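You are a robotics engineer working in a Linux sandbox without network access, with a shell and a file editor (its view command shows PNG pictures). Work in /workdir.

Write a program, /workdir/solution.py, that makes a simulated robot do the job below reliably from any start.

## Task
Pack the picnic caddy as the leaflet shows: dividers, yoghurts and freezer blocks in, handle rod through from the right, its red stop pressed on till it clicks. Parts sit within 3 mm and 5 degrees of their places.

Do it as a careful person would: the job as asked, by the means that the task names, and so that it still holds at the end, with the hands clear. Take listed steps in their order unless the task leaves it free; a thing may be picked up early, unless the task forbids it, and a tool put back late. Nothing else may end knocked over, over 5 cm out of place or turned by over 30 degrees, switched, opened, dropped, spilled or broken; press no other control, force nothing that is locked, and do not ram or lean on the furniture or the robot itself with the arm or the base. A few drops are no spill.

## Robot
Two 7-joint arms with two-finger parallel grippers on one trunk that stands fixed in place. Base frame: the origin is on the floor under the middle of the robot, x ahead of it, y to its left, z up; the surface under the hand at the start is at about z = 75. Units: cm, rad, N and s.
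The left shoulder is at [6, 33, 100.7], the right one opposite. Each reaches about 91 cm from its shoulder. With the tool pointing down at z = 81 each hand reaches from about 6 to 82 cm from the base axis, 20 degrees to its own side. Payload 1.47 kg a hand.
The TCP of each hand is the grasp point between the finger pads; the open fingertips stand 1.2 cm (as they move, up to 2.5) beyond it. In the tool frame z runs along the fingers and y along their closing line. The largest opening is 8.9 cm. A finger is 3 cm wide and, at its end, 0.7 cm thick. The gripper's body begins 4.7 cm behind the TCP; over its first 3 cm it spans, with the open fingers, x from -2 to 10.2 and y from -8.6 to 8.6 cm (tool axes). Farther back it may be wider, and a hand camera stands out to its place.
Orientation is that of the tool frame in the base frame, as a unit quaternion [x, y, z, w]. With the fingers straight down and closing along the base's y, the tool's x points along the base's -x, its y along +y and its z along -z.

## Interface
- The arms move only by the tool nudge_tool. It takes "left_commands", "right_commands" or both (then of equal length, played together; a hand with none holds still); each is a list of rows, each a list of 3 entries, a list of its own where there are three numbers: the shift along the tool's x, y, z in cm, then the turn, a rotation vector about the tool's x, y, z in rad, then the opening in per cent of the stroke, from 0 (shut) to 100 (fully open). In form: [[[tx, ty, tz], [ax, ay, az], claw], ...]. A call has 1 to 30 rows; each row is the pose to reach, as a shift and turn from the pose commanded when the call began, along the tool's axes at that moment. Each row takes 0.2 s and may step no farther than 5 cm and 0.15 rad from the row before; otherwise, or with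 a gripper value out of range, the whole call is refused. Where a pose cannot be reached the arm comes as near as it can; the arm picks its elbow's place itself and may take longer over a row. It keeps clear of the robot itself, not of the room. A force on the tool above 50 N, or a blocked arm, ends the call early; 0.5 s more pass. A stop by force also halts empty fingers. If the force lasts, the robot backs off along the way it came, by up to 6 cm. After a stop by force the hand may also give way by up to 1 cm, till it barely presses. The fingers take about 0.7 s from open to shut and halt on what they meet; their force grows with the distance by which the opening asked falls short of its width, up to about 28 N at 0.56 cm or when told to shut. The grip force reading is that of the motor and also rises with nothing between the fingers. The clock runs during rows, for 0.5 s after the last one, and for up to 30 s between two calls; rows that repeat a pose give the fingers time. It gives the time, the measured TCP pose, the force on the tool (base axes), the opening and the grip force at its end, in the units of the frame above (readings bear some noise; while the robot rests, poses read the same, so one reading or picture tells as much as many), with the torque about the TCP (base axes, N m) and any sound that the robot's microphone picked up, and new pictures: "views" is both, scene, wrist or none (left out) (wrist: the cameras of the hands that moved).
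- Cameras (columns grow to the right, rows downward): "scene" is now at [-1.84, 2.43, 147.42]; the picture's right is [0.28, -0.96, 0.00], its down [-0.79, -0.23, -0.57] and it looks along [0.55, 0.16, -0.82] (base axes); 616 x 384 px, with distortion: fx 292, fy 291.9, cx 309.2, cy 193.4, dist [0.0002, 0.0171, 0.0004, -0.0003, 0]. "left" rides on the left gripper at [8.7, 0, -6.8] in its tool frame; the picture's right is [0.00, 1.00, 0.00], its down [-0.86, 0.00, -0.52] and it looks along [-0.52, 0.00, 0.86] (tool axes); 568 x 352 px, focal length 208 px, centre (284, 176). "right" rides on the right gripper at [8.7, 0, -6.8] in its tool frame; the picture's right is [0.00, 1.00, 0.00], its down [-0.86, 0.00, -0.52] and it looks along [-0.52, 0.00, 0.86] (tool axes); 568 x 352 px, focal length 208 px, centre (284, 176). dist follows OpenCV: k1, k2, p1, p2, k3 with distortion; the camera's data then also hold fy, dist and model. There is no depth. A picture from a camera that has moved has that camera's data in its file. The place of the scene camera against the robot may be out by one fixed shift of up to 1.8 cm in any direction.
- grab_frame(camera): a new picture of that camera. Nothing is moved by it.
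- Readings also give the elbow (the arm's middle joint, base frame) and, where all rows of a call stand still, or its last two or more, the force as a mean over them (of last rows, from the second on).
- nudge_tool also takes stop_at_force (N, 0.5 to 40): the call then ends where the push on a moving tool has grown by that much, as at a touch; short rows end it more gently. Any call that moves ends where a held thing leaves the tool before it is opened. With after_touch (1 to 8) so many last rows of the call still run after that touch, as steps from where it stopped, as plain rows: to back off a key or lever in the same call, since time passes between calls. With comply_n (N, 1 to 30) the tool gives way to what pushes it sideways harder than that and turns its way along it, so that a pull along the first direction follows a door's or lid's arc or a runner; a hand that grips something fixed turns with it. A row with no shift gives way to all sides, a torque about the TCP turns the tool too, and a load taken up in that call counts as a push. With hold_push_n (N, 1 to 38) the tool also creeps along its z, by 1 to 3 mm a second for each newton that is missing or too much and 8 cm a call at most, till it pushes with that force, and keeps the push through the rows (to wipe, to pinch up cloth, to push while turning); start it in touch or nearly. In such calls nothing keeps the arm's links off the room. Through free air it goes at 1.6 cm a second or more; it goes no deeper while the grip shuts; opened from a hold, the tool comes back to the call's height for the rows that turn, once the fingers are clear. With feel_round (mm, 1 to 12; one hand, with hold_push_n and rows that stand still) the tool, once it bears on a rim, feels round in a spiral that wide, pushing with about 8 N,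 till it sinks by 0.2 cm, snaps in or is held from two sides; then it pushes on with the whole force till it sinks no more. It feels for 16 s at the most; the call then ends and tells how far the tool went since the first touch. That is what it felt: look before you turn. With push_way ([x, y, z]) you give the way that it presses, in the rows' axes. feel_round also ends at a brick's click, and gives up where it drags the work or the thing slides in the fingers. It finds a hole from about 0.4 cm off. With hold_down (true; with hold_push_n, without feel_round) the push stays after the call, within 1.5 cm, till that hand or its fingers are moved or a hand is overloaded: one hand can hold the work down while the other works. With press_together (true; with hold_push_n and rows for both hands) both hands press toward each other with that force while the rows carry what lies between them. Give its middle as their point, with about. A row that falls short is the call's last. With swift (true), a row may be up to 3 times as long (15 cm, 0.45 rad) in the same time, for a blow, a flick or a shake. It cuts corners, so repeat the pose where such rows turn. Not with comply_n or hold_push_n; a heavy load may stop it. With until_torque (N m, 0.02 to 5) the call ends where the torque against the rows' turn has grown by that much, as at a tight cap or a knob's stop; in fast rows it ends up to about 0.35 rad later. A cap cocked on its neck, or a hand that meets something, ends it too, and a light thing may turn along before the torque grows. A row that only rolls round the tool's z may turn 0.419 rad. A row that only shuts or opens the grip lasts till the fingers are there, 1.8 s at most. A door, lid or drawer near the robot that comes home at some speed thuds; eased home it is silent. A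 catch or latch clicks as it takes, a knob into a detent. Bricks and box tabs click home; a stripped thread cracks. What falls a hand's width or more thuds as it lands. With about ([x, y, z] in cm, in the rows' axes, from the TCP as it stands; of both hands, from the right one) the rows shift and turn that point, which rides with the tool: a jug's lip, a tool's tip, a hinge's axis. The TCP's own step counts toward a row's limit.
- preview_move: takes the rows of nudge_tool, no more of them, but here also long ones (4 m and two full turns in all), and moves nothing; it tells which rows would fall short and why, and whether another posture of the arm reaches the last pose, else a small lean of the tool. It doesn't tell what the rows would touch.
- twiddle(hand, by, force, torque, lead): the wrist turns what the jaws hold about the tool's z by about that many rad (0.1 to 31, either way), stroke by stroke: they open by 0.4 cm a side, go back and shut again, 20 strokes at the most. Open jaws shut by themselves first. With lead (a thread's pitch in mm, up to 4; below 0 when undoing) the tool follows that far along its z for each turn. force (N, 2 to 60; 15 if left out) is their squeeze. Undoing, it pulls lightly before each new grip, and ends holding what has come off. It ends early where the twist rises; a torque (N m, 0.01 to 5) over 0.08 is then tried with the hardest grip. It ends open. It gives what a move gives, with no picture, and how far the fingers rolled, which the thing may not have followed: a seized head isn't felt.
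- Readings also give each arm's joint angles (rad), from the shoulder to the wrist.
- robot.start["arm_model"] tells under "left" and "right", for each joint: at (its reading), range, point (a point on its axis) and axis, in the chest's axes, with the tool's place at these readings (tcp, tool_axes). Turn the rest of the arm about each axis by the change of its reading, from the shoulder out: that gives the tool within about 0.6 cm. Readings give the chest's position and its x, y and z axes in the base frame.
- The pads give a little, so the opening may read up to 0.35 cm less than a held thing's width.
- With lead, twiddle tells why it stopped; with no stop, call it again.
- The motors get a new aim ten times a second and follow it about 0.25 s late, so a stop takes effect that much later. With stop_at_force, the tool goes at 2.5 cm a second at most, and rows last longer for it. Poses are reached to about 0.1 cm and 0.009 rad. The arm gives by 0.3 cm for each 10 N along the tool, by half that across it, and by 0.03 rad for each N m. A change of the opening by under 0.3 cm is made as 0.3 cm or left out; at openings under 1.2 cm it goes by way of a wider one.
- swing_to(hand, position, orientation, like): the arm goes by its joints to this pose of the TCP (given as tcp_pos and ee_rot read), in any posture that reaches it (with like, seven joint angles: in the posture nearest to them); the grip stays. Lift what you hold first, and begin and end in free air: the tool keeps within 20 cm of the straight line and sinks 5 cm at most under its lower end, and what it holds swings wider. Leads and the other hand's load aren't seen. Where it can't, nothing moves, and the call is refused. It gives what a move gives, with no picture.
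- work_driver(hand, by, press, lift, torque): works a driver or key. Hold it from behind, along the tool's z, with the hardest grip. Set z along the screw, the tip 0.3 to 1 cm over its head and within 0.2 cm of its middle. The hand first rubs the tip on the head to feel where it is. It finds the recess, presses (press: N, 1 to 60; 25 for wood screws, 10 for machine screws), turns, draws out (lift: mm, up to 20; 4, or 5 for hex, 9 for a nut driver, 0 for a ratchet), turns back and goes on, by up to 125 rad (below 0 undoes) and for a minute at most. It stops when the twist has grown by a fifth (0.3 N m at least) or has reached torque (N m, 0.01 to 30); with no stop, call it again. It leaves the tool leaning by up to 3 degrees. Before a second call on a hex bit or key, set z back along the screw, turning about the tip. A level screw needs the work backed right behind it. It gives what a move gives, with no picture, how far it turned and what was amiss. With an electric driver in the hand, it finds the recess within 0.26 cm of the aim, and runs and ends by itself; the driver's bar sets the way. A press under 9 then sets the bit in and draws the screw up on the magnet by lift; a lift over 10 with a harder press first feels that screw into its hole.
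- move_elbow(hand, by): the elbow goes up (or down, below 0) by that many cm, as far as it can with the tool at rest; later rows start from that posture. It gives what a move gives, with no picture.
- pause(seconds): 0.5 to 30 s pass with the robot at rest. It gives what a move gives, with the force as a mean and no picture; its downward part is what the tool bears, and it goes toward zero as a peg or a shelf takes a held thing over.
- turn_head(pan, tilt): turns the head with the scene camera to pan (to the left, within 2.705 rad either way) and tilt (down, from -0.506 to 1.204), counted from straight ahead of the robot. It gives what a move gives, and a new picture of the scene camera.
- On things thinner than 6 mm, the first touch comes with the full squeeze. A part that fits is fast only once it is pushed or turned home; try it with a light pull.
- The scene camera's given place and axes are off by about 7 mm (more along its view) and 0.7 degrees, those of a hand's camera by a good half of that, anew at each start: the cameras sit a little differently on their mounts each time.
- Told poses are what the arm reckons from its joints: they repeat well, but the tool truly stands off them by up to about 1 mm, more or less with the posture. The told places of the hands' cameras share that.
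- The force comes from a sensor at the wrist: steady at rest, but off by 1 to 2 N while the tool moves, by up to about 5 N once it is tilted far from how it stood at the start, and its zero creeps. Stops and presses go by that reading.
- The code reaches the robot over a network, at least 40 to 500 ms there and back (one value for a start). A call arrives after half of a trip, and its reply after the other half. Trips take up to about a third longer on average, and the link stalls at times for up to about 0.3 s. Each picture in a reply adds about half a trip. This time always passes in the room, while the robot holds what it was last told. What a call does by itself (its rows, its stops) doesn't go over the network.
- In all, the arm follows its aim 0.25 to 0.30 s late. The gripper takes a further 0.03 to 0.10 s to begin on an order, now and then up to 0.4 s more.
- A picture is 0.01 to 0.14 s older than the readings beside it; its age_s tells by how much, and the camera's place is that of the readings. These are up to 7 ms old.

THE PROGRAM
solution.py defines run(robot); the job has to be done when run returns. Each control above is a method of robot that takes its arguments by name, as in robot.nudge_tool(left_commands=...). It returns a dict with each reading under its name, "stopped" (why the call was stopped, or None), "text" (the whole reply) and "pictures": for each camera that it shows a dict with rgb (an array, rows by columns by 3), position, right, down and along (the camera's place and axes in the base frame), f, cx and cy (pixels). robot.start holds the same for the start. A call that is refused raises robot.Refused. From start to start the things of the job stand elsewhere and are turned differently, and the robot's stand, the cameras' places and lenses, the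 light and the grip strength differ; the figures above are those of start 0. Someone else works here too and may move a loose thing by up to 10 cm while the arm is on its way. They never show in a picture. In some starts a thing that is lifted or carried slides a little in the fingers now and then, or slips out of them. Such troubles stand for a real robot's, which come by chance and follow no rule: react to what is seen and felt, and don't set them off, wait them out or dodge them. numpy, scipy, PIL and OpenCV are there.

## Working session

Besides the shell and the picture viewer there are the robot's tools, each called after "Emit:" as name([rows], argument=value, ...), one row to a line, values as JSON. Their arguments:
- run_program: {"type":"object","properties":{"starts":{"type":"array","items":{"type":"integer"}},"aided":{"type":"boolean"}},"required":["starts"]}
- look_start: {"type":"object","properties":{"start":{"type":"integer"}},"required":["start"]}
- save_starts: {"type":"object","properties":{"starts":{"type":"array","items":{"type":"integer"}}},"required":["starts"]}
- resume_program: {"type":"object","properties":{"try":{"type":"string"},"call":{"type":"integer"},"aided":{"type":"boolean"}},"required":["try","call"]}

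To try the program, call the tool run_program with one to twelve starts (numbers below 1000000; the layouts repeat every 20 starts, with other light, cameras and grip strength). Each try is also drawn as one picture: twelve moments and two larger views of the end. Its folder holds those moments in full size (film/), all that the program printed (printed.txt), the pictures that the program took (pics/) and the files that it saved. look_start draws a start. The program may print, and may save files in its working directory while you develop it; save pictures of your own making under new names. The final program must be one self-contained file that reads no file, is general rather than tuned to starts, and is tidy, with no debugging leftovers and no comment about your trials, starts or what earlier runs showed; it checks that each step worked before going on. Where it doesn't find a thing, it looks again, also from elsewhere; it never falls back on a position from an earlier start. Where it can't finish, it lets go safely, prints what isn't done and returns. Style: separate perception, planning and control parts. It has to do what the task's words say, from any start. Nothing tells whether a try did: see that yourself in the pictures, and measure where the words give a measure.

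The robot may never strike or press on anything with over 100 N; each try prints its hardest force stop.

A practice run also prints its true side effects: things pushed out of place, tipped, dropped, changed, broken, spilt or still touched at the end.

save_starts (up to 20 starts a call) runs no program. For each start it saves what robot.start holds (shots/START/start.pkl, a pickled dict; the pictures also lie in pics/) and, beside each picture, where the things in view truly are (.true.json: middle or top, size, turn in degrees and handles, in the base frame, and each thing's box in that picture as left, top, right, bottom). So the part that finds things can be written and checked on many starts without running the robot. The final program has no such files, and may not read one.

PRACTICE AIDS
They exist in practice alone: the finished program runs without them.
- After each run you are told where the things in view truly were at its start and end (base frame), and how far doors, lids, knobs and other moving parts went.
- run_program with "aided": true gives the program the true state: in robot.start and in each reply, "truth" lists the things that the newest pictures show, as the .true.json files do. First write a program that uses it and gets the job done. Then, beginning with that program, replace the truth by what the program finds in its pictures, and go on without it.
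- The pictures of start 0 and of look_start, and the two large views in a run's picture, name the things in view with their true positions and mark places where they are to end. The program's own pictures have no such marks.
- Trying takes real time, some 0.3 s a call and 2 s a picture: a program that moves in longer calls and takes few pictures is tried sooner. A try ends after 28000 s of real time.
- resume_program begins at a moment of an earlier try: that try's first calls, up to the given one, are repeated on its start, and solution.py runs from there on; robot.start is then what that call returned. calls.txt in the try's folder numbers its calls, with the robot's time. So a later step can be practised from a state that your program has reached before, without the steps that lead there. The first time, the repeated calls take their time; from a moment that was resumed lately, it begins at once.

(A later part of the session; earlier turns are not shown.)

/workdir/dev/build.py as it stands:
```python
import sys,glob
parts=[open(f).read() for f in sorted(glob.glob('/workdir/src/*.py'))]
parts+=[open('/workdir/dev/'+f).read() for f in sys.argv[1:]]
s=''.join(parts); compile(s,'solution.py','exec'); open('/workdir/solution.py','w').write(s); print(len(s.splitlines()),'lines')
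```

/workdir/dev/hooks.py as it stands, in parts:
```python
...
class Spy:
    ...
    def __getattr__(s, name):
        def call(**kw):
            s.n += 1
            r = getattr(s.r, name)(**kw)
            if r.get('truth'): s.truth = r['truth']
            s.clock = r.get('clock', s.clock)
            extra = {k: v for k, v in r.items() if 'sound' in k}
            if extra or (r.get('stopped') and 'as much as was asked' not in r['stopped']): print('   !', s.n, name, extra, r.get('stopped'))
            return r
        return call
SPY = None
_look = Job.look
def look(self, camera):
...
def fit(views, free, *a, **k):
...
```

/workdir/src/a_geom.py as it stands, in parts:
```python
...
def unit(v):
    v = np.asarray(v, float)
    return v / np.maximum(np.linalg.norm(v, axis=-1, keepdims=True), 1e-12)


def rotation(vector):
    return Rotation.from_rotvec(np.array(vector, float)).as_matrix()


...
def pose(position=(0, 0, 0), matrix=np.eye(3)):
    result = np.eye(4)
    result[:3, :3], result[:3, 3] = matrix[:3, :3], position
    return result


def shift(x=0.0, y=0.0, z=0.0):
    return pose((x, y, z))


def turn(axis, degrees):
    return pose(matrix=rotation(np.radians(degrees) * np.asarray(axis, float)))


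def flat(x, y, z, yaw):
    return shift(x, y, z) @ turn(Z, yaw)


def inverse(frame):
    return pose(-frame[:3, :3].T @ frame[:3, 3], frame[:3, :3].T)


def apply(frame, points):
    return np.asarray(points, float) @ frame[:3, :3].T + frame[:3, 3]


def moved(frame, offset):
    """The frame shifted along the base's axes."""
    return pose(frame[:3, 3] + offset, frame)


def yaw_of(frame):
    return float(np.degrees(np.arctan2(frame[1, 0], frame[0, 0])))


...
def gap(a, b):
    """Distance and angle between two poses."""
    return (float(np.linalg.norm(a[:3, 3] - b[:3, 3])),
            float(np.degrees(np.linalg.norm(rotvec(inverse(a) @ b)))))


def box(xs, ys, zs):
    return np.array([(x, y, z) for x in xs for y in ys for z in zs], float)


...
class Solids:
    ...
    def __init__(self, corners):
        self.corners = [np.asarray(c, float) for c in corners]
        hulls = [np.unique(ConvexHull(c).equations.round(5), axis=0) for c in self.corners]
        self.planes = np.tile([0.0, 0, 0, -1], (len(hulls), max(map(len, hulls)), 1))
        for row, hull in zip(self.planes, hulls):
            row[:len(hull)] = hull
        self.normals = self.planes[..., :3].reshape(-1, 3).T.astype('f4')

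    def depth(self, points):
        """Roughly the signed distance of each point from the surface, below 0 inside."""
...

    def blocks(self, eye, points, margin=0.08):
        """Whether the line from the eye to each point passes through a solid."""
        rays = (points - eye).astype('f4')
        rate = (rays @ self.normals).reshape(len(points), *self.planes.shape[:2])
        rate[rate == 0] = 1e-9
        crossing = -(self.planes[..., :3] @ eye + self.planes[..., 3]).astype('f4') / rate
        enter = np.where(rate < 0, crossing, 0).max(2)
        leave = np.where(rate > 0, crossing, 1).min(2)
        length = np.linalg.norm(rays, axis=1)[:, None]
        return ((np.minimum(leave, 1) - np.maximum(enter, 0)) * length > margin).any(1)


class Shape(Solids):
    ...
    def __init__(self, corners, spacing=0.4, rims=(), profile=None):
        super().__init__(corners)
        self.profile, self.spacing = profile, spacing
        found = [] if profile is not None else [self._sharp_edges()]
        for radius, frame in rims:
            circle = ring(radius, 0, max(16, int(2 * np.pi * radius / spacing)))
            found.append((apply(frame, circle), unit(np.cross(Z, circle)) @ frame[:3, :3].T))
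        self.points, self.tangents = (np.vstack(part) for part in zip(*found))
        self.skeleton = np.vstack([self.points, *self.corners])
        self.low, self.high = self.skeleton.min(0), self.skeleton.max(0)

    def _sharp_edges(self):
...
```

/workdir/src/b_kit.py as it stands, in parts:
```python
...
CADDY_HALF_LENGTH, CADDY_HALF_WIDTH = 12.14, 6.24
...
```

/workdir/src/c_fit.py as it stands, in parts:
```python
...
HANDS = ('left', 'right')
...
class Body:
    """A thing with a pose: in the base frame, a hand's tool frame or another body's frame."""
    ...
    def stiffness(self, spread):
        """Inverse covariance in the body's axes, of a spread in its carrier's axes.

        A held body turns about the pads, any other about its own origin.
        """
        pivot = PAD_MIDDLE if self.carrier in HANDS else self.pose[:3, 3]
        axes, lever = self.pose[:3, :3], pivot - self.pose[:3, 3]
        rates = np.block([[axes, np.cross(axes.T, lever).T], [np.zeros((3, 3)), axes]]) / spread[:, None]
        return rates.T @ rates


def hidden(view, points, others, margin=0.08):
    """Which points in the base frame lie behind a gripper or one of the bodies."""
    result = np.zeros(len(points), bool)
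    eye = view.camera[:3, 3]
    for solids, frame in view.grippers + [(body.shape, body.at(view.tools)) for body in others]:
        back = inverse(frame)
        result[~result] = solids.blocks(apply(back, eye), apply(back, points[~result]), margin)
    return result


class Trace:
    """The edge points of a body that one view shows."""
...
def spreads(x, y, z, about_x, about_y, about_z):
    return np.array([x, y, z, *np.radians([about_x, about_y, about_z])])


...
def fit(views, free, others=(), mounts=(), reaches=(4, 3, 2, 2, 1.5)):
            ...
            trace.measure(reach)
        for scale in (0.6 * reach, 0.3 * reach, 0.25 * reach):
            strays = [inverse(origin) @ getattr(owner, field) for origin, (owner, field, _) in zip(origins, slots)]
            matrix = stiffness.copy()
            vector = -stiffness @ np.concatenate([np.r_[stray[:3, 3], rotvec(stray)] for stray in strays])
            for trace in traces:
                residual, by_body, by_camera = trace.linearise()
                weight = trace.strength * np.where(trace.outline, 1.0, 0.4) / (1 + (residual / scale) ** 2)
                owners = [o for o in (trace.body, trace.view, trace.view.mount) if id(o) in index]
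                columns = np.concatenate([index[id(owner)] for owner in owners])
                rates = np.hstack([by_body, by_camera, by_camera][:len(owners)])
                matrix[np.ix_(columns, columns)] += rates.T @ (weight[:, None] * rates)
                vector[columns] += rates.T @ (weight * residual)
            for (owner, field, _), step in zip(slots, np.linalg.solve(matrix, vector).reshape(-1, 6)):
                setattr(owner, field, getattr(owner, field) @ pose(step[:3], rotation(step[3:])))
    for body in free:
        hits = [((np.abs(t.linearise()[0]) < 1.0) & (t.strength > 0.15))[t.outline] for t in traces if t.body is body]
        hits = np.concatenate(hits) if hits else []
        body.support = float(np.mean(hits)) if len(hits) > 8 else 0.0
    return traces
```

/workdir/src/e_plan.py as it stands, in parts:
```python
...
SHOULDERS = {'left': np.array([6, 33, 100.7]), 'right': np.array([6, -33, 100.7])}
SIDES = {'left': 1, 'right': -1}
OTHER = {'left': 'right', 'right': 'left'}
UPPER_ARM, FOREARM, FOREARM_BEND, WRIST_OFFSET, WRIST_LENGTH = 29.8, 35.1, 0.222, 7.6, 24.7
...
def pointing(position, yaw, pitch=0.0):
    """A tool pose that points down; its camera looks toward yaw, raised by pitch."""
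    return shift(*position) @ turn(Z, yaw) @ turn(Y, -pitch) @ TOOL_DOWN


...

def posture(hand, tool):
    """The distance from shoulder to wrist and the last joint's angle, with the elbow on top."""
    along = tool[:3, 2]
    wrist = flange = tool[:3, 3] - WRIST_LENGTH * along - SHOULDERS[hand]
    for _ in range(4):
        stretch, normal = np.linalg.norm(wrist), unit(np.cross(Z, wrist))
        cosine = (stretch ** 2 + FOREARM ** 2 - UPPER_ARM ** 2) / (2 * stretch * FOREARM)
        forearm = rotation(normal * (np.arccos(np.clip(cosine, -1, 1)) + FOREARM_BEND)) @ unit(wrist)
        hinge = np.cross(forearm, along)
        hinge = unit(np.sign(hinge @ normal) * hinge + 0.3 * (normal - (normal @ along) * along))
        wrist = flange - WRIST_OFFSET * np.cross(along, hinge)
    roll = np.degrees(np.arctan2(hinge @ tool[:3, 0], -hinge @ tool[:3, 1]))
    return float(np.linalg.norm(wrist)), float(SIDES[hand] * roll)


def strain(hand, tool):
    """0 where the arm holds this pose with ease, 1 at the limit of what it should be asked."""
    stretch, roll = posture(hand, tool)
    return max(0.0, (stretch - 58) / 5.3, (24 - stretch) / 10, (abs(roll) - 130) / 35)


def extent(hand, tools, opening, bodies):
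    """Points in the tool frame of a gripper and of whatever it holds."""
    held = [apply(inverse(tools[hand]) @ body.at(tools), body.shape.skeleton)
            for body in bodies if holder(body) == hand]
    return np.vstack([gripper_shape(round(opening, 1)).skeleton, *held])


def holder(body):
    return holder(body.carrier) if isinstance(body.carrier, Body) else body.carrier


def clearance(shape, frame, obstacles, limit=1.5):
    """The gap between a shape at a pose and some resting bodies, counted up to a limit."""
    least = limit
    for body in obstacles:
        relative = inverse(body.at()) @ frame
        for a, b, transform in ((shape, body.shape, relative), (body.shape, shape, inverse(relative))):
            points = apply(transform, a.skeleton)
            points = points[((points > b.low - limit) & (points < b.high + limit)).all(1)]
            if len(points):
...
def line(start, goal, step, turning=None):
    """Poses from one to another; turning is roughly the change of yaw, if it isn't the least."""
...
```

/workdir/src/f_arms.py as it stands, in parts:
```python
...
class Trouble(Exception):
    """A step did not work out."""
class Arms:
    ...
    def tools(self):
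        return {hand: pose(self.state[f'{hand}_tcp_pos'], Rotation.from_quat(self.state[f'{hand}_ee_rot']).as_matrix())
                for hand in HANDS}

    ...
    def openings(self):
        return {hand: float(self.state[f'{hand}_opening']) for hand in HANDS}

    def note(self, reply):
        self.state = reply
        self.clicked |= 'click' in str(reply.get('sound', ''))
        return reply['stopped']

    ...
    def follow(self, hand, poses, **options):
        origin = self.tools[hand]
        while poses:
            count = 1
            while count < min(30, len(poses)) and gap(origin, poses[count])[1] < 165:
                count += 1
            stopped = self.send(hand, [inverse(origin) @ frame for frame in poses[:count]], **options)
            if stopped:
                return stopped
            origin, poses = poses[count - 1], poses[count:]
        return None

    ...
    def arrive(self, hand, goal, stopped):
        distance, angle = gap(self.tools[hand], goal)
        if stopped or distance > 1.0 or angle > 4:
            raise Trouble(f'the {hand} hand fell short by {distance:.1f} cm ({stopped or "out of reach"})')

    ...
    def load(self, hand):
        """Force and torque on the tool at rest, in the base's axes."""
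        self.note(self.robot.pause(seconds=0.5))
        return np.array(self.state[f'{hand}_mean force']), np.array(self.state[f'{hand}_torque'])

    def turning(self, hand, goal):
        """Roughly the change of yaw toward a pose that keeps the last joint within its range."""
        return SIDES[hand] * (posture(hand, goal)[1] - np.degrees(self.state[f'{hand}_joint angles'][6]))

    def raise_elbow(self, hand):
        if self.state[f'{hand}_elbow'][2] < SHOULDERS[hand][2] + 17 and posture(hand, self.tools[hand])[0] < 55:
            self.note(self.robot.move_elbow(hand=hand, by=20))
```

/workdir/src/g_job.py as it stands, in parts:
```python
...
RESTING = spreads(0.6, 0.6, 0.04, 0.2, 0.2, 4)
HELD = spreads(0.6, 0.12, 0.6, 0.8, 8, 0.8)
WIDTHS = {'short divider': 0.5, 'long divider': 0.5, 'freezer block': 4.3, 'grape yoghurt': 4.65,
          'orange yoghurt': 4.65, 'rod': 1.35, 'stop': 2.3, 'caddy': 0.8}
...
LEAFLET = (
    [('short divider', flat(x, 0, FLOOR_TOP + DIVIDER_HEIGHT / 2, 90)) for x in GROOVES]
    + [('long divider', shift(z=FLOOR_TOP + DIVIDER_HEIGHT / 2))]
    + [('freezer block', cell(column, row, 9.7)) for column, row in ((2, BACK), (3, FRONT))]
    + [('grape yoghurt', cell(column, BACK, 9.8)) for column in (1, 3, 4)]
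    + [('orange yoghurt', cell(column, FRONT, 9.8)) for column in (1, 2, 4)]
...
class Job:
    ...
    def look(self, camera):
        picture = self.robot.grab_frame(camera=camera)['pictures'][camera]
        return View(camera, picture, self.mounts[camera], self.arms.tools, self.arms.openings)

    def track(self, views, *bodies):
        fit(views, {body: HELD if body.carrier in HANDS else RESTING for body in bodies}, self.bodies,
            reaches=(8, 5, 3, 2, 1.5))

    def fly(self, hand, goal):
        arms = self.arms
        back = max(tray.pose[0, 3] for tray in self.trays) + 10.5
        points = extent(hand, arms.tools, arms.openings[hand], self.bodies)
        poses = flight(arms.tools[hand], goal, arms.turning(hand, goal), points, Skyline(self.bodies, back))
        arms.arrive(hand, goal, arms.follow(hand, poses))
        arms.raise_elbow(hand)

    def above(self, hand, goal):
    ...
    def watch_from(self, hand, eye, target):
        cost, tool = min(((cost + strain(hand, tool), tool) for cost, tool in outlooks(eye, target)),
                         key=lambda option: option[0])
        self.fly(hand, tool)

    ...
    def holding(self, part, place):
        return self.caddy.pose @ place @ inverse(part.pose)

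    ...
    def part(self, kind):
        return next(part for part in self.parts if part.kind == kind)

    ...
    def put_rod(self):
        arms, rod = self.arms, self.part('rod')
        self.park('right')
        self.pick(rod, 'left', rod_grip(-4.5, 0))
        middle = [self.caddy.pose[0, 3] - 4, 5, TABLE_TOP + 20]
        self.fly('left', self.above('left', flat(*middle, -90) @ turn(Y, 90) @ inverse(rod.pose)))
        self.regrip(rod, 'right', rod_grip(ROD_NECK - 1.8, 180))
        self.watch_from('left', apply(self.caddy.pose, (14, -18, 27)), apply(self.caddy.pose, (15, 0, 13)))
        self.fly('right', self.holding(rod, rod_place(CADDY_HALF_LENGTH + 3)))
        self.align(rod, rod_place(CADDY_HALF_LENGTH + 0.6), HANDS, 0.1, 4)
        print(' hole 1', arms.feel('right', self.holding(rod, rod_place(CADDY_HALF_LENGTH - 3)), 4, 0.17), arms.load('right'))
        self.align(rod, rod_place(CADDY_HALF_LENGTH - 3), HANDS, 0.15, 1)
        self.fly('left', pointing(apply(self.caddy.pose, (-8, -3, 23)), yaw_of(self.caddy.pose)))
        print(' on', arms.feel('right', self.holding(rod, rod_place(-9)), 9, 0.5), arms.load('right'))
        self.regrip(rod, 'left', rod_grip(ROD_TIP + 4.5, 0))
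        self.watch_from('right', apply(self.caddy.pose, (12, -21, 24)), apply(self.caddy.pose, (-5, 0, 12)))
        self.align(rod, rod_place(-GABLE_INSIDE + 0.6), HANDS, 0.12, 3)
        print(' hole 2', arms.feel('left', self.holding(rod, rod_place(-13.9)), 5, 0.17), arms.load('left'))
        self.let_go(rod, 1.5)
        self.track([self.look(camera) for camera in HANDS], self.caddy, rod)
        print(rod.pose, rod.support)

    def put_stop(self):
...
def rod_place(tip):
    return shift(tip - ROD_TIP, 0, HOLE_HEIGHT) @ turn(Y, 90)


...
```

View /workdir/m0.png

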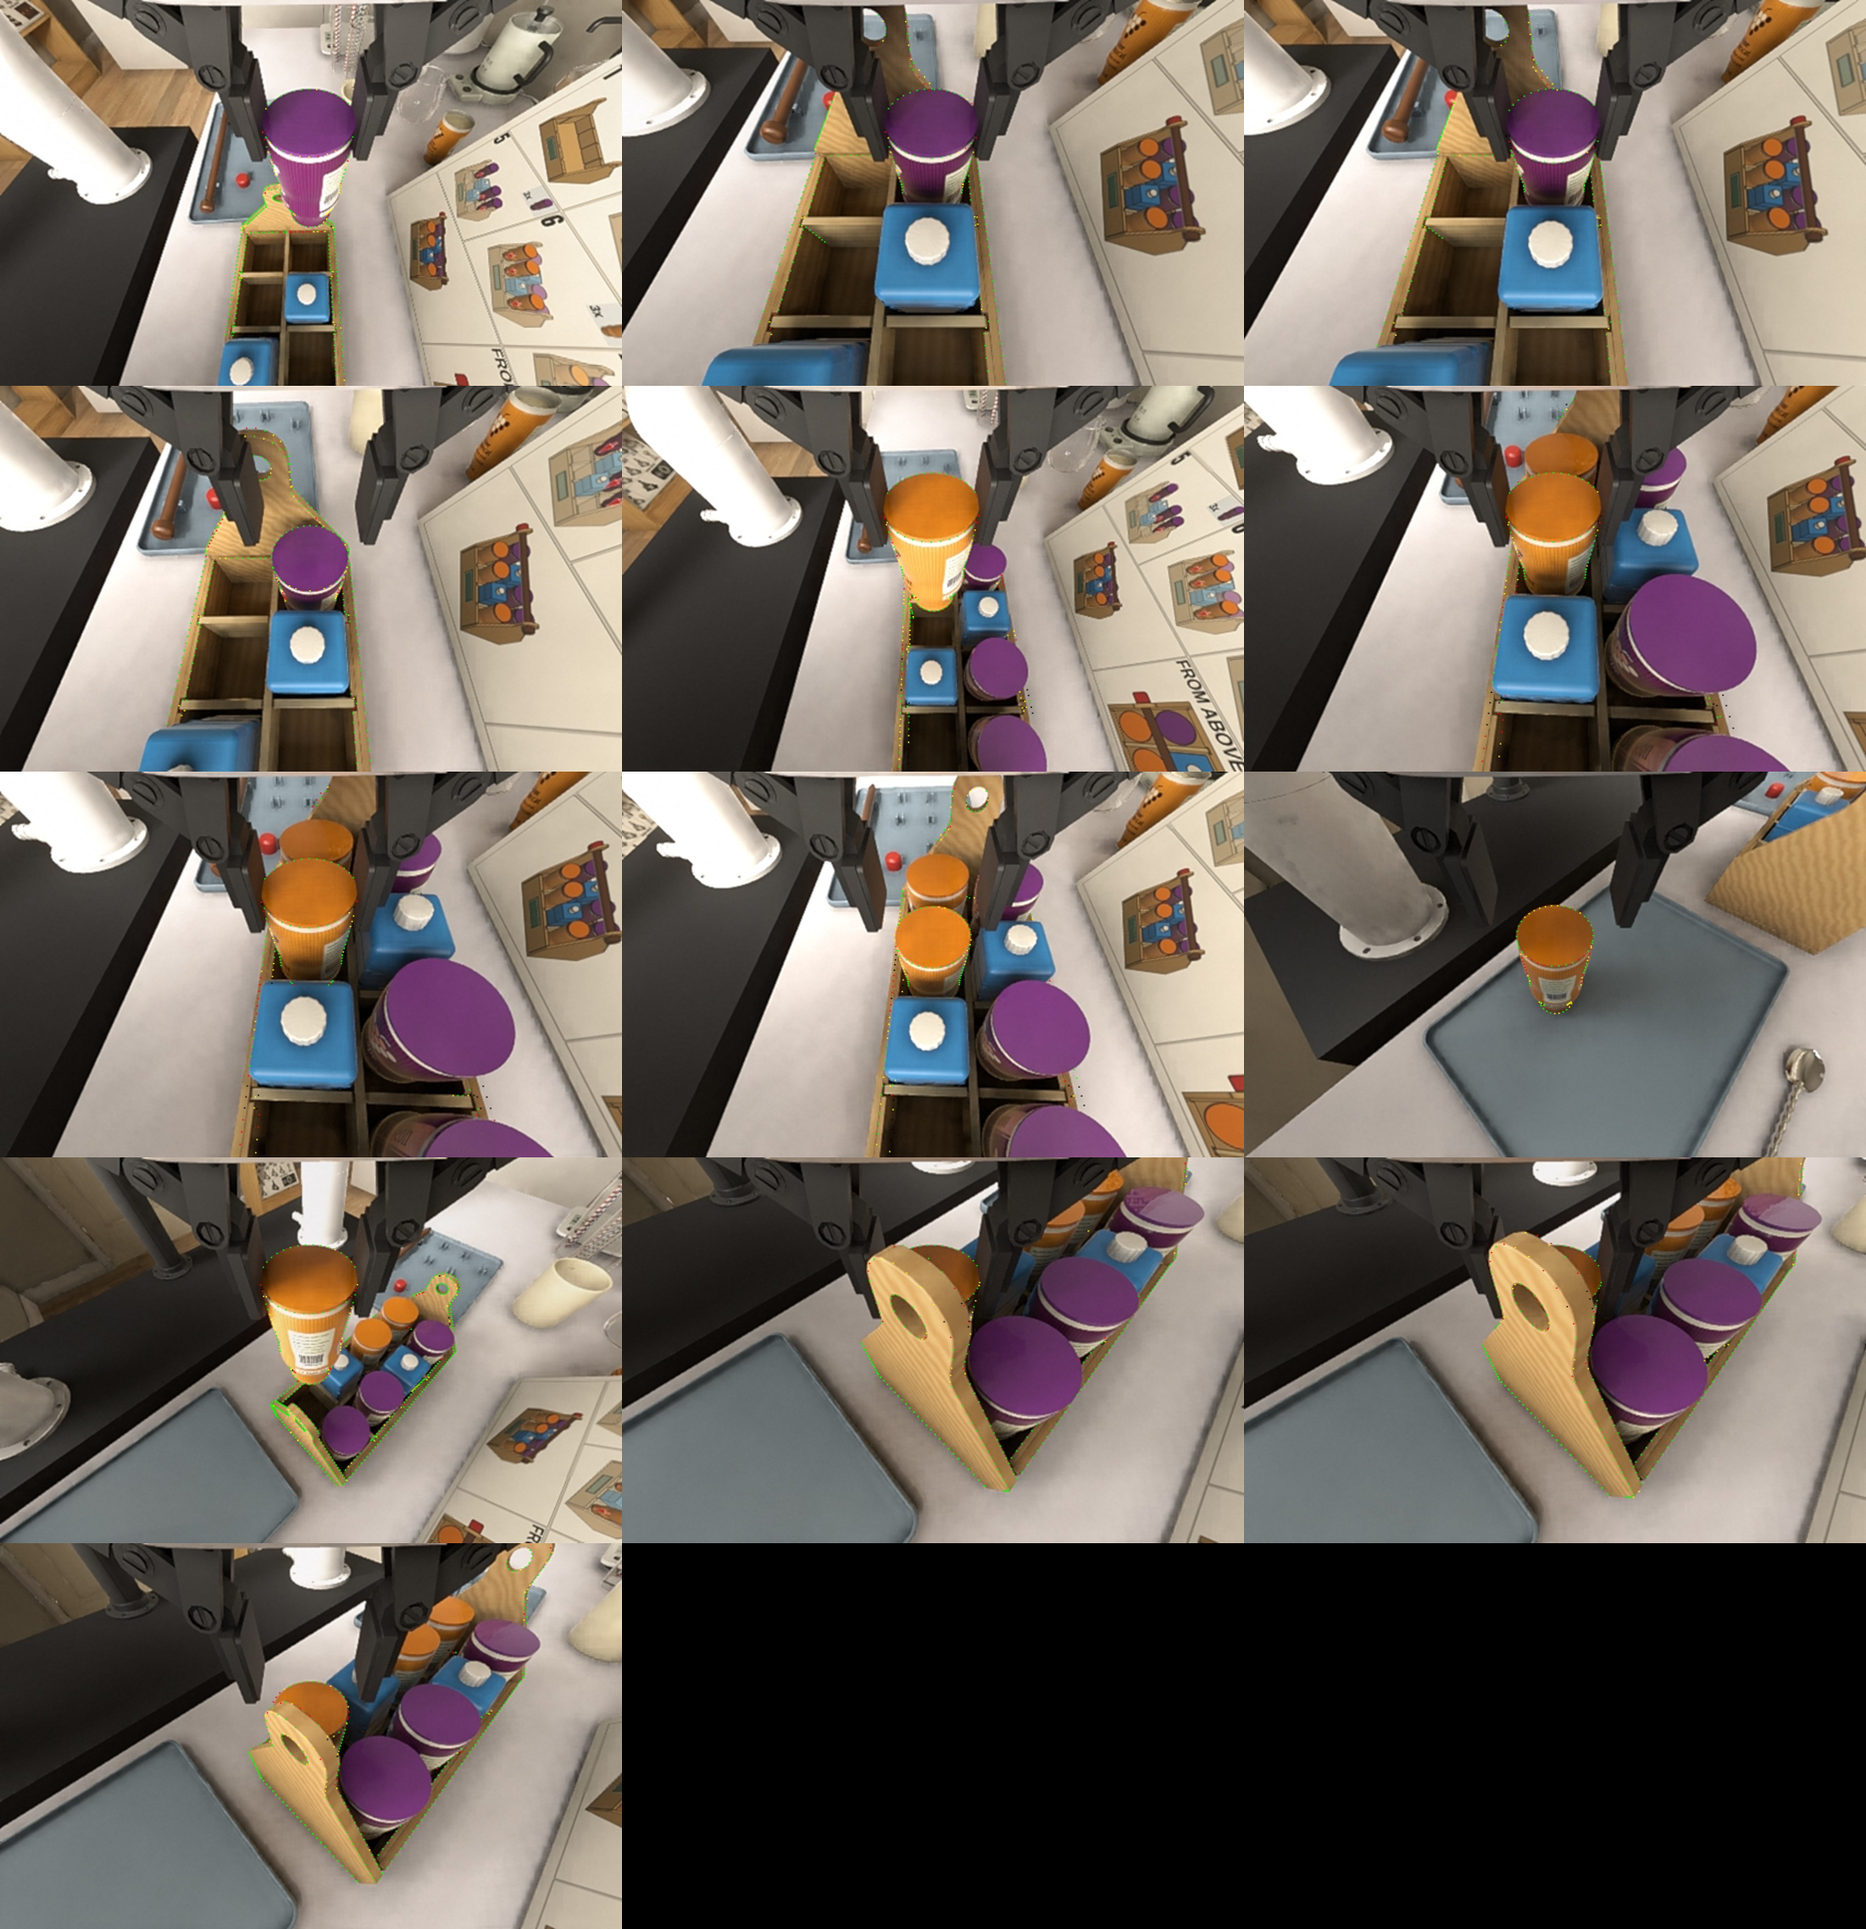

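```bash
cd /workdir; tail -24 runs/008_start14/calls.txt | cut -c1-150; python - <<'E'
p='src/c_fit.py'; s=open(p).read()
s=s.replace("""        axes, lever = self.pose[:3, :3], pivot - self.pose[:3, 3]
        rates = np.block([[axes, np.cross(axes.T, lever).T], [np.zeros((3, 3)), axes]]) / spread[:, None]
        return rates.T @ rates
""","""        rates = adjoint(shift(*-pivot) @ self.pose) / spread[:, None]
        return rates.T @ rates
""")
s=s.replace("""        back = inverse(frame)
        result[~result] = solids.blocks(apply(back, eye), apply(back, points[~result]), margin)
""","""        back = inverse(frame)
        local_eye, local = apply(back, eye), apply(back, points)
        near = ~result & solids.may_block(local_eye, local)
        if near.any():
            result[near] = solids.blocks(local_eye, local[near], margin)
""")
s=s.replace("""                owners = [o for o in (trace.body, trace.view, trace.view.mount) if id(o) in index]
                columns = np.concatenate([index[id(owner)] for owner in owners])
                rates = np.hstack([by_body, by_camera, by_camera][:len(owners)])
""","""                terms = [(trace.body, by_body), (trace.view, by_camera), (trace.view.mount, by_camera),
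                         (trace.body.carrier, by_body @ adjoint(inverse(trace.body.pose)))]
                columns = np.concatenate([index[id(owner)] for owner, _ in terms if id(owner) in index])
                rates = np.hstack([rate for owner, rate in terms if id(owner) in index])
""")
open(p,'w').write(s)
p='src/a_geom.py'; s=open(p).read()
s=s.replace("""def moved(""",'''def adjoint(frame):
    """Turns a small shift and turn in a frame's own axes into one in its parent's."""
    axes = frame[:3, :3]
    return np.block([[axes, np.cross(frame[:3, 3], axes.T).T], [np.zeros((3, 3)), axes]])


def moved(''',1)
s=s.replace("""        self.normals = self.planes[..., :3].reshape(-1, 3).T.astype('f4')
""","""        self.normals = self.planes[..., :3].reshape(-1, 3).T.astype('f4')
        self.low, self.high = np.vstack(self.corners).min(0), np.vstack(self.corners).max(0)
""")
s=s.replace("""    def blocks(self""",'''    def may_block(self, eye, points):
        """Whether the line from the eye to each point passes through the bounding box."""
        crossings = (np.array([self.low, self.high]) - eye)[:, None] / (points - eye + 1e-9)
        return np.maximum(crossings.min(0).max(1), 0) < np.minimum(crossings.max(0).min(1), 1)

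    def blocks(self''',1)
s=s.replace("        self.low, self.high = self.skeleton.min(0), self.skeleton.max(0)\n","")
open(p,'w').write(s)

p='src/e_plan.py'; s=open(p).read()
a=s.index('def posture('); b=s.index('def extent(')
s=s[:a]+'''def posture(hand, tool):
    """The wrist, the elbow and the last joint's angle, with the elbow on top."""
    along, shoulder = tool[:3, 2], SHOULDERS[hand]
    wrist = flange = tool[:3, 3] - WRIST_LENGTH * along - shoulder
    for _ in range(4):
        stretch, normal = np.linalg.norm(wrist), unit(np.cross(Z, wrist))
        cosine = (stretch ** 2 + FOREARM ** 2 - UPPER_ARM ** 2) / (2 * stretch * FOREARM)
        from_elbow = rotation(normal * np.arccos(np.clip(cosine, -1, 1))) @ unit(wrist)
        hinge = np.cross(rotation(normal * FOREARM_BEND) @ from_elbow, along)
        hinge = unit(np.sign(hinge @ normal) * hinge + 0.3 * (normal - (normal @ along) * along))
        wrist = flange - WRIST_OFFSET * np.cross(along, hinge)
    roll = SIDES[hand] * np.degrees(np.arctan2(hinge @ tool[:3, 0], -hinge @ tool[:3, 1]))
    return shoulder + wrist, shoulder + wrist - FOREARM * from_elbow, float(roll)


def strain(hand, tool):
    """0 where the arm holds this pose with ease, 1 at the limit of what it should be asked."""
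    wrist, _, roll = posture(hand, tool)
    stretch = np.linalg.norm(wrist - SHOULDERS[hand])
    return max(0.0, (stretch - 58) / 5.3, (26 - stretch) / 10, (abs(roll) - 125) / 35)


def limbs(hand, tool, opening, elbow=None):
    """Balls, as rows of x, y, z and radius, that enclose a gripper and its forearm."""
    wrist, planned_elbow, _ = posture(hand, tool)
    elbow = planned_elbow if elbow is None else elbow
    balls = [(8.5, 0, -7.7, 2.9), (4.5, 0, -10, 2), (-1, 0, -10, 5), (0, 0, -17, 5), (0, 0, -WRIST_LENGTH, 5.5)]
    for side in (-1, 1):
        balls += [(0, side * (opening / 2 + 0.3), 0.5, 2.2), (0, side * (2.6 + 0.33 * opening), -5.5, 3.2)]
    balls = np.array(balls)
    balls[:, :3] = apply(tool, balls[:, :3])
    return np.vstack([balls, np.c_[np.linspace(wrist, elbow, 6), np.full(6, 6.0)]])


def gap_between(balls, others):
    distances = np.linalg.norm(balls[:, None, :3] - others[:, :3], axis=2)
    return float((distances - balls[:, 3:] - others[:, 3]).min())


'''+s[b:]
open(p,'w').write(s)

p='src/f_arms.py'; s=open(p).read()
a=s.index('    def turning(')
s=s[:a]+'''    def turning(self, hand, goal):
        """Roughly the change of yaw toward a pose that keeps the last joint within its range."""
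        return SIDES[hand] * (posture(hand, goal)[2] - np.degrees(self.state[f'{hand}_joint angles'][6]))

    def limbs(self, hand):
        return limbs(hand, self.tools[hand], self.openings[hand], np.array(self.state[f'{hand}_elbow']))

    def raise_elbow(self, hand):
        """Turning the hand swings the elbow out; bring it back on top, away from the room."""
        wanted, elbow = posture(hand, self.tools[hand])[1], np.array(self.state[f'{hand}_elbow'])
        if np.linalg.norm(elbow - wanted) > 10 and elbow[2] < wanted[2] - 1:
            self.note(self.robot.move_elbow(hand=hand, by=float(wanted[2] - elbow[2] + 1)))

    def travel(self, hand, poses):
        """Follow a long path through free air, minding the elbow on the way."""
        goal = poses[-1]
        while poses:
            start = self.tools[hand]
            count = next((i for i, frame in enumerate(poses[:-6]) if gap(start, frame)[1] > 95), len(poses))
            self.arrive(hand, goal if count == len(poses) else poses[count - 1], self.follow(hand, poses[:count]))
            self.raise_elbow(hand)
            poses = poses[count:]
'''
s=s.replace("""        origin = self.tools[hand]
        while poses:
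            count = 1
""","""        origin = self.tools[hand]
        poses = line(origin, poses[0], 4.5)[:-1] + poses
        while poses:
            count = 1
""")
open(p,'w').write(s)

p='src/g_job.py'; s=open(p).read()
s=s.replace("""        arms.arrive(hand, goal, arms.follow(hand, poses))
        arms.raise_elbow(hand)
""","""        least = min(gap_between(limbs(hand, frame, arms.openings[hand]), arms.limbs(OTHER[hand])) for frame in poses)
        if least < 4: print('  arms gap', hand, round(least, 1))
        if least < 0.5:
            raise Trouble('arms in each other\\'s way')
        arms.travel(hand, poses)
""")
s=s.replace("""        fit(views, {body: HELD if body.carrier in HANDS else RESTING for body in bodies}, self.bodies,
            reaches=(8, 5, 3, 2, 1.5))
""","""        free = {body: HELD if body.carrier in HANDS else RESTING for body in bodies}
        if self.caddy in bodies:
            free.update({part: SEATED for part in self.parts if part.carrier is self.caddy and part not in free})
        fit(views, free, self.bodies, reaches=(8, 5, 3, 2, 1.5))
""")
s=s.replace("WIDTHS = {","SEATED = spreads(0.04, 0.04, 0.02, 0.2, 0.2, 0.3)\nWIDTHS = {",1)
s=s.replace("""        self.watch_from('left', apply(self.caddy.pose, (14, -18, 27)), apply(self.caddy.pose, (15, 0, 13)))
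        self.fly('right', self.holding(rod, rod_place(CADDY_HALF_LENGTH + 3)))
""","""        self.fly('right', self.holding(rod, rod_place(CADDY_HALF_LENGTH + 3)))
        self.watch_from('left', apply(self.caddy.pose, (11, -18, 28)), apply(self.caddy.pose, (15, 0, 13)))
""")
open(p,'w').write(s)
p='dev/hooks.py'; s=open(p).read()
s=s.replace("""            extra = {""","""            if 'left_elbow' in r:
                with open('log.txt', 'a') as f: print(s.n, name, r['clock'], {k: v for k, v in kw.items() if 'commands' not in k}, *[(h[0].upper(), r[h + '_tcp_pos'], r[h + '_elbow'], r[h + '_joint angles'][6], r[h + '_opening'], r[h + '_wrist_force']) for h in HANDS if h + '_commands' in kw or kw.get('hand') == h], file=f)
            for key in r:
                if key not in s.start and key not in KEYS: KEYS.add(key); print('   new key', key, str(r[key])[:200])
            extra = {""")
s=s.replace("SPY = None","SPY = None\nKEYS = {'truth', 'left_mean force', 'right_mean force'}")
s+='''
def seat(job):
    for p in job.parts:
        rel = inverse(job.caddy.pose) @ p.pose
        if abs(rel[0, 3]) < 11 and abs(rel[1, 3]) < 5: p.pose, p.carrier = rel, job.caddy
'''
open(p,'w').write(s)
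E
cat > dev/r1.py <<'E'

def run(robot):
    global SPY
    robot = SPY = Spy(robot)
    job = Job(robot)
    m = pickle.load(open('/workdir/dev/m14.pkl', 'rb'))
    for h in HANDS: job.mounts[h].error = m[h]
    job.trays = [Body('tray', flat(32.9, 37.4, 75, -87)), Body('tray', flat(33.2, -23.9, 75, -92))]
    job.caddy = Body('caddy', flat(39.9, 7.2, 75, -90.5))
    job.parts = [Body(k, p, job.caddy) for k, p in LEAFLET] + [Body('rod', flat(25.7, 37.1, 77, -87) @ turn(Y, 90)), Body('stop', flat(31, 29.9, 76.3, 0))]
    job.fly('left', pointing((40, 9, 99), 200))
    fit([job.look('left')], {job.caddy: RESTING, **{p: RESTING if 'divider' not in p.kind else SEATED for p in job.parts[:12]}}, job.bodies, reaches=(8, 5, 3, 2, 1.5))
    print(job.caddy.pose[:3, 3], yaw_of(job.caddy.pose))
    for p, (k, q) in zip(job.parts, LEAFLET): print(k, (p.pose - q)[:3, 3].round(2), round(p.support, 2))
    job.put_rod()
    print(SPY.n, SPY.clock)
    job.put_stop()
E
python dev/build.py hooks.py r1.py
```

```text
304 493.1 s nudge_tool
305 494.2 s pause
306 495.5 s nudge_tool
307 497.1 s nudge_tool
308 497.3 s grab_frame
309 498.7 s nudge_tool
310 505.0 s nudge_tool
311 505.2 s grab_frame
312 506.4 s nudge_tool
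313 508.2 s nudge_tool
314 509.7 s nudge_tool
315 511.3 s nudge_tool
316 514.8 s nudge_tool
317 516.1 s nudge_tool
318 521.6 s nudge_tool
319 521.7 s grab_frame
320 521.9 s grab_frame
321 523.1 s nudge_tool
322 525.0 s nudge_tool
323 526.5 s nudge_tool
324 527.6 s pause
325 529.0 s nudge_tool
326 530.3 s nudge_tool
327 534.8 s nudge_tool
1140 lines
```

Emit:
resume_program(try="008_start14", call=308, aided=true)

```text
start 14: the program ran to its end; ended at 701 s after 127 calls; force stops 0; side effects: picnic caddy is still touched; pc rod is still touched; pc stop is still touched; picture: runs/009_start14/film.png
truly, at the start (base frame, cm): wooden picnic caddy middle [39.8, 7.1, 82.8], turned -90.0 degrees; short divider middle [35.8, 44.9, 77.8], turned -87.0 degrees; short divider middle [36.4, 30.1, 77.8], turned -87.0 degrees; short divider middle [30.8, 44.7, 77.8], turned -87.0 degrees; long divider middle [40.9, 37.7, 77.8], turned -87.0 degrees; handle rod middle [25.7, 37.1, 77.0], turned -72.0 degrees; sealed grape yoghurt middle [38.2, -12.7, 80.3], turned -92.0 degrees; sealed grape yoghurt middle [38.0, -20.3, 80.3], turned -92.0 degrees; sealed grape yoghurt middle [37.7, -27.9, 80.3], turned -92.0 degrees; blue freezer block middle [37.5, -35.5, 80.2], turned -92.0 degrees; sealed orange yoghurt middle [29.0, -12.4, 80.3], turned -92.0 degrees; sealed orange yoghurt middle [28.8, -20.0, 80.3], turned -92.0 degrees; sealed orange yoghurt middle [28.5, -27.6, 80.3], turned -92.0 degrees; blue freezer block middle [28.3, -35.2, 80.2], turned -92.0 degrees; red end stop middle [31.1, 29.9, 76.3], turned -87.0 degrees; caddy leaflet middle [65.5, 5.5, 88.3], turned -90.0 degrees
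truly, at the end (base frame, cm): wooden picnic caddy middle [40.1, 6.7, 82.8], turned -91.0 degrees; short divider middle [40.1, 12.4, 78.1], turned 179.0 degrees; short divider middle [40.1, 6.7, 78.1], turned 179.0 degrees; short divider middle [40.0, 1.0, 78.1], turned 179.0 degrees; long divider middle [40.1, 6.7, 78.1], turned -91.0 degrees; handle rod middle [40.1, 6.5, 88.9], turned -20.0 degrees; sealed grape yoghurt middle [43.0, 14.8, 80.6], turned -91.0 degrees; sealed grape yoghurt middle [42.8, 4.0, 80.6], turned -91.0 degrees; sealed grape yoghurt middle [42.8, -1.9, 80.6], turned -91.0 degrees; blue freezer block middle [42.9, 9.5, 80.5], turned -89.0 degrees; sealed orange yoghurt middle [37.5, 15.2, 80.6], turned -90.0 degrees; sealed orange yoghurt middle [37.3, 9.5, 80.6], turned -88.0 degrees; sealed orange yoghurt middle [36.8, -1.5, 80.6], turned -90.0 degrees; blue freezer block middle [37.2, 3.8, 80.5], turned -88.0 degrees; red end stop middle [40.3, 19.7, 89.0], turned 0.0 degrees; right caddy tray middle [33.2, -23.9, 75.6], turned -92.0 degrees
01  0.001]
 [-1.    -0.002 -0.001 13.979]
 [ 0.     0.     0.     1.   ]] 0.9436201780415431
73 619.2
  align stop [-1.57 -0.05  0.03] [1.59 0.06 0.05] 0.89 0.97
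  align stop [-0.06  0.04  0.01] [0.11 0.05 0.06] 1.0 0.97
   new key stopped in row 14 (right hand) the force on the tool changed by as much as was asked; the commanded pose now lies on the row's line, as far along as the tool got
 back True [ 0.049  0.032 -0.002] (array([-0.14, -0.03,  0.3 ]), array([-0.07, -0.05,  0.  ]))
  align stop [-1.02  0.07  0.01] [1.08 0.08 0.05] 1.0 0.94
  align stop [-0.02  0.02 -0.03] [0.02 0.03 0.03] 0.91 1.0
 press [-14.46  -0.02  13.95] [-0.8 -0.1  0.3] [-0.22, 0.28, 0.23] False
 press [-14.24  -0.06  13.9 ] [-1.  -0.   0.2] [-0.31, 0.2, 0.26] False
 press [-13.91  -0.05  13.94] [-1.1 -0.1  0.3] [-0.28, 0.32, 0.25] False
 press [-13.56  -0.01  13.95] [-1.1 -0.2  0.3] [-0.28, 0.26, 0.29] False
 press [-13.37  -0.04  13.97] [-3.3 -0.1  0. ] [-0.26, -1.85, 0.34] False
 press [-13.23  -0.01  14.  ] [-6.4 -0.4 -0.1] [-0.69, -4.73, 1.07] False
 press [-13.14   0.04  14.01] [-10.8  -1.4   1.4] [-0.78, -5.83, 1.33] False
 press [-13.08   0.13  14.02] [-14.8  -2.1   1.2] [-0.94, -6.71, 1.54] False
 press [-12.83   0.15  14.01] [-14.9  -0.7   0.5] [-1.04, -7.15, 1.71] False
 press [-12.59   0.15  14.01] [-16.8  -0.8   0.5] [-1.12, -8.1, 1.93] False
 press [-12.42   0.2   14.  ] [-19.7  -1.2   0.5] [-1.14, -10.88, 2.55] False
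 press [-12.29   0.19  14.  ] [-22.9  -0.9   0.1] [-1.97, -13.86, 3.64] False
 press [-12.12   0.22  14.02] [-25.8  -1.5   0.2] [-1.5, -16.47, 4.1] False
 press [-11.97   0.26  14.05] [-28.7  -1.   -0.3] [-1.45, -19.01, 4.65] False
clock: 700.9
left_tcp_pos: [40.24, 21.7, 89.71]
left_ee_rot: [0.646, 0.651, -0.28, 0.284]
left_wrist_force: [-0.6, 28.4, -0.5]
left_mean force: [-0.73, 28.71, -0.34]
left_torque: [0.13, -0.02, -0.08]
left_opening: 2.26
left_grip_force: 27.6
left_joint angles: [0.112, -0.185, -0.22, 2.592, 0.927, 1.065, 0.864]
left_elbow: [5.78, 34.19, 130.39]
right_tcp_pos: [39.8, -8.57, 90.03]
right_ee_rot: [-0.699, 0.715, -0.002, -0.004]
right_wrist_force: [-1.4, -19.2, 4.8]
right_mean force: [-1.45, -19.01, 4.65]
right_torque: [-0.17, -0.03, 0.01]
right_opening: 0.0
right_grip_force: 22.9
right_joint angles: [-0.284, -0.133, 0.895, 2.334, 0.124, 0.902, 2.122]
right_elbow: [6.59, -28.89, 130.18]
chest position: [-0.01, 0.02, 100.71]
chest axes: [[1.0, 0.0, 0.0001], [0.0, 1.0, -0.0002], [-0.0001, 0.0002, 1.0]]
head pan, tilt: [0.049, 1.037]
```

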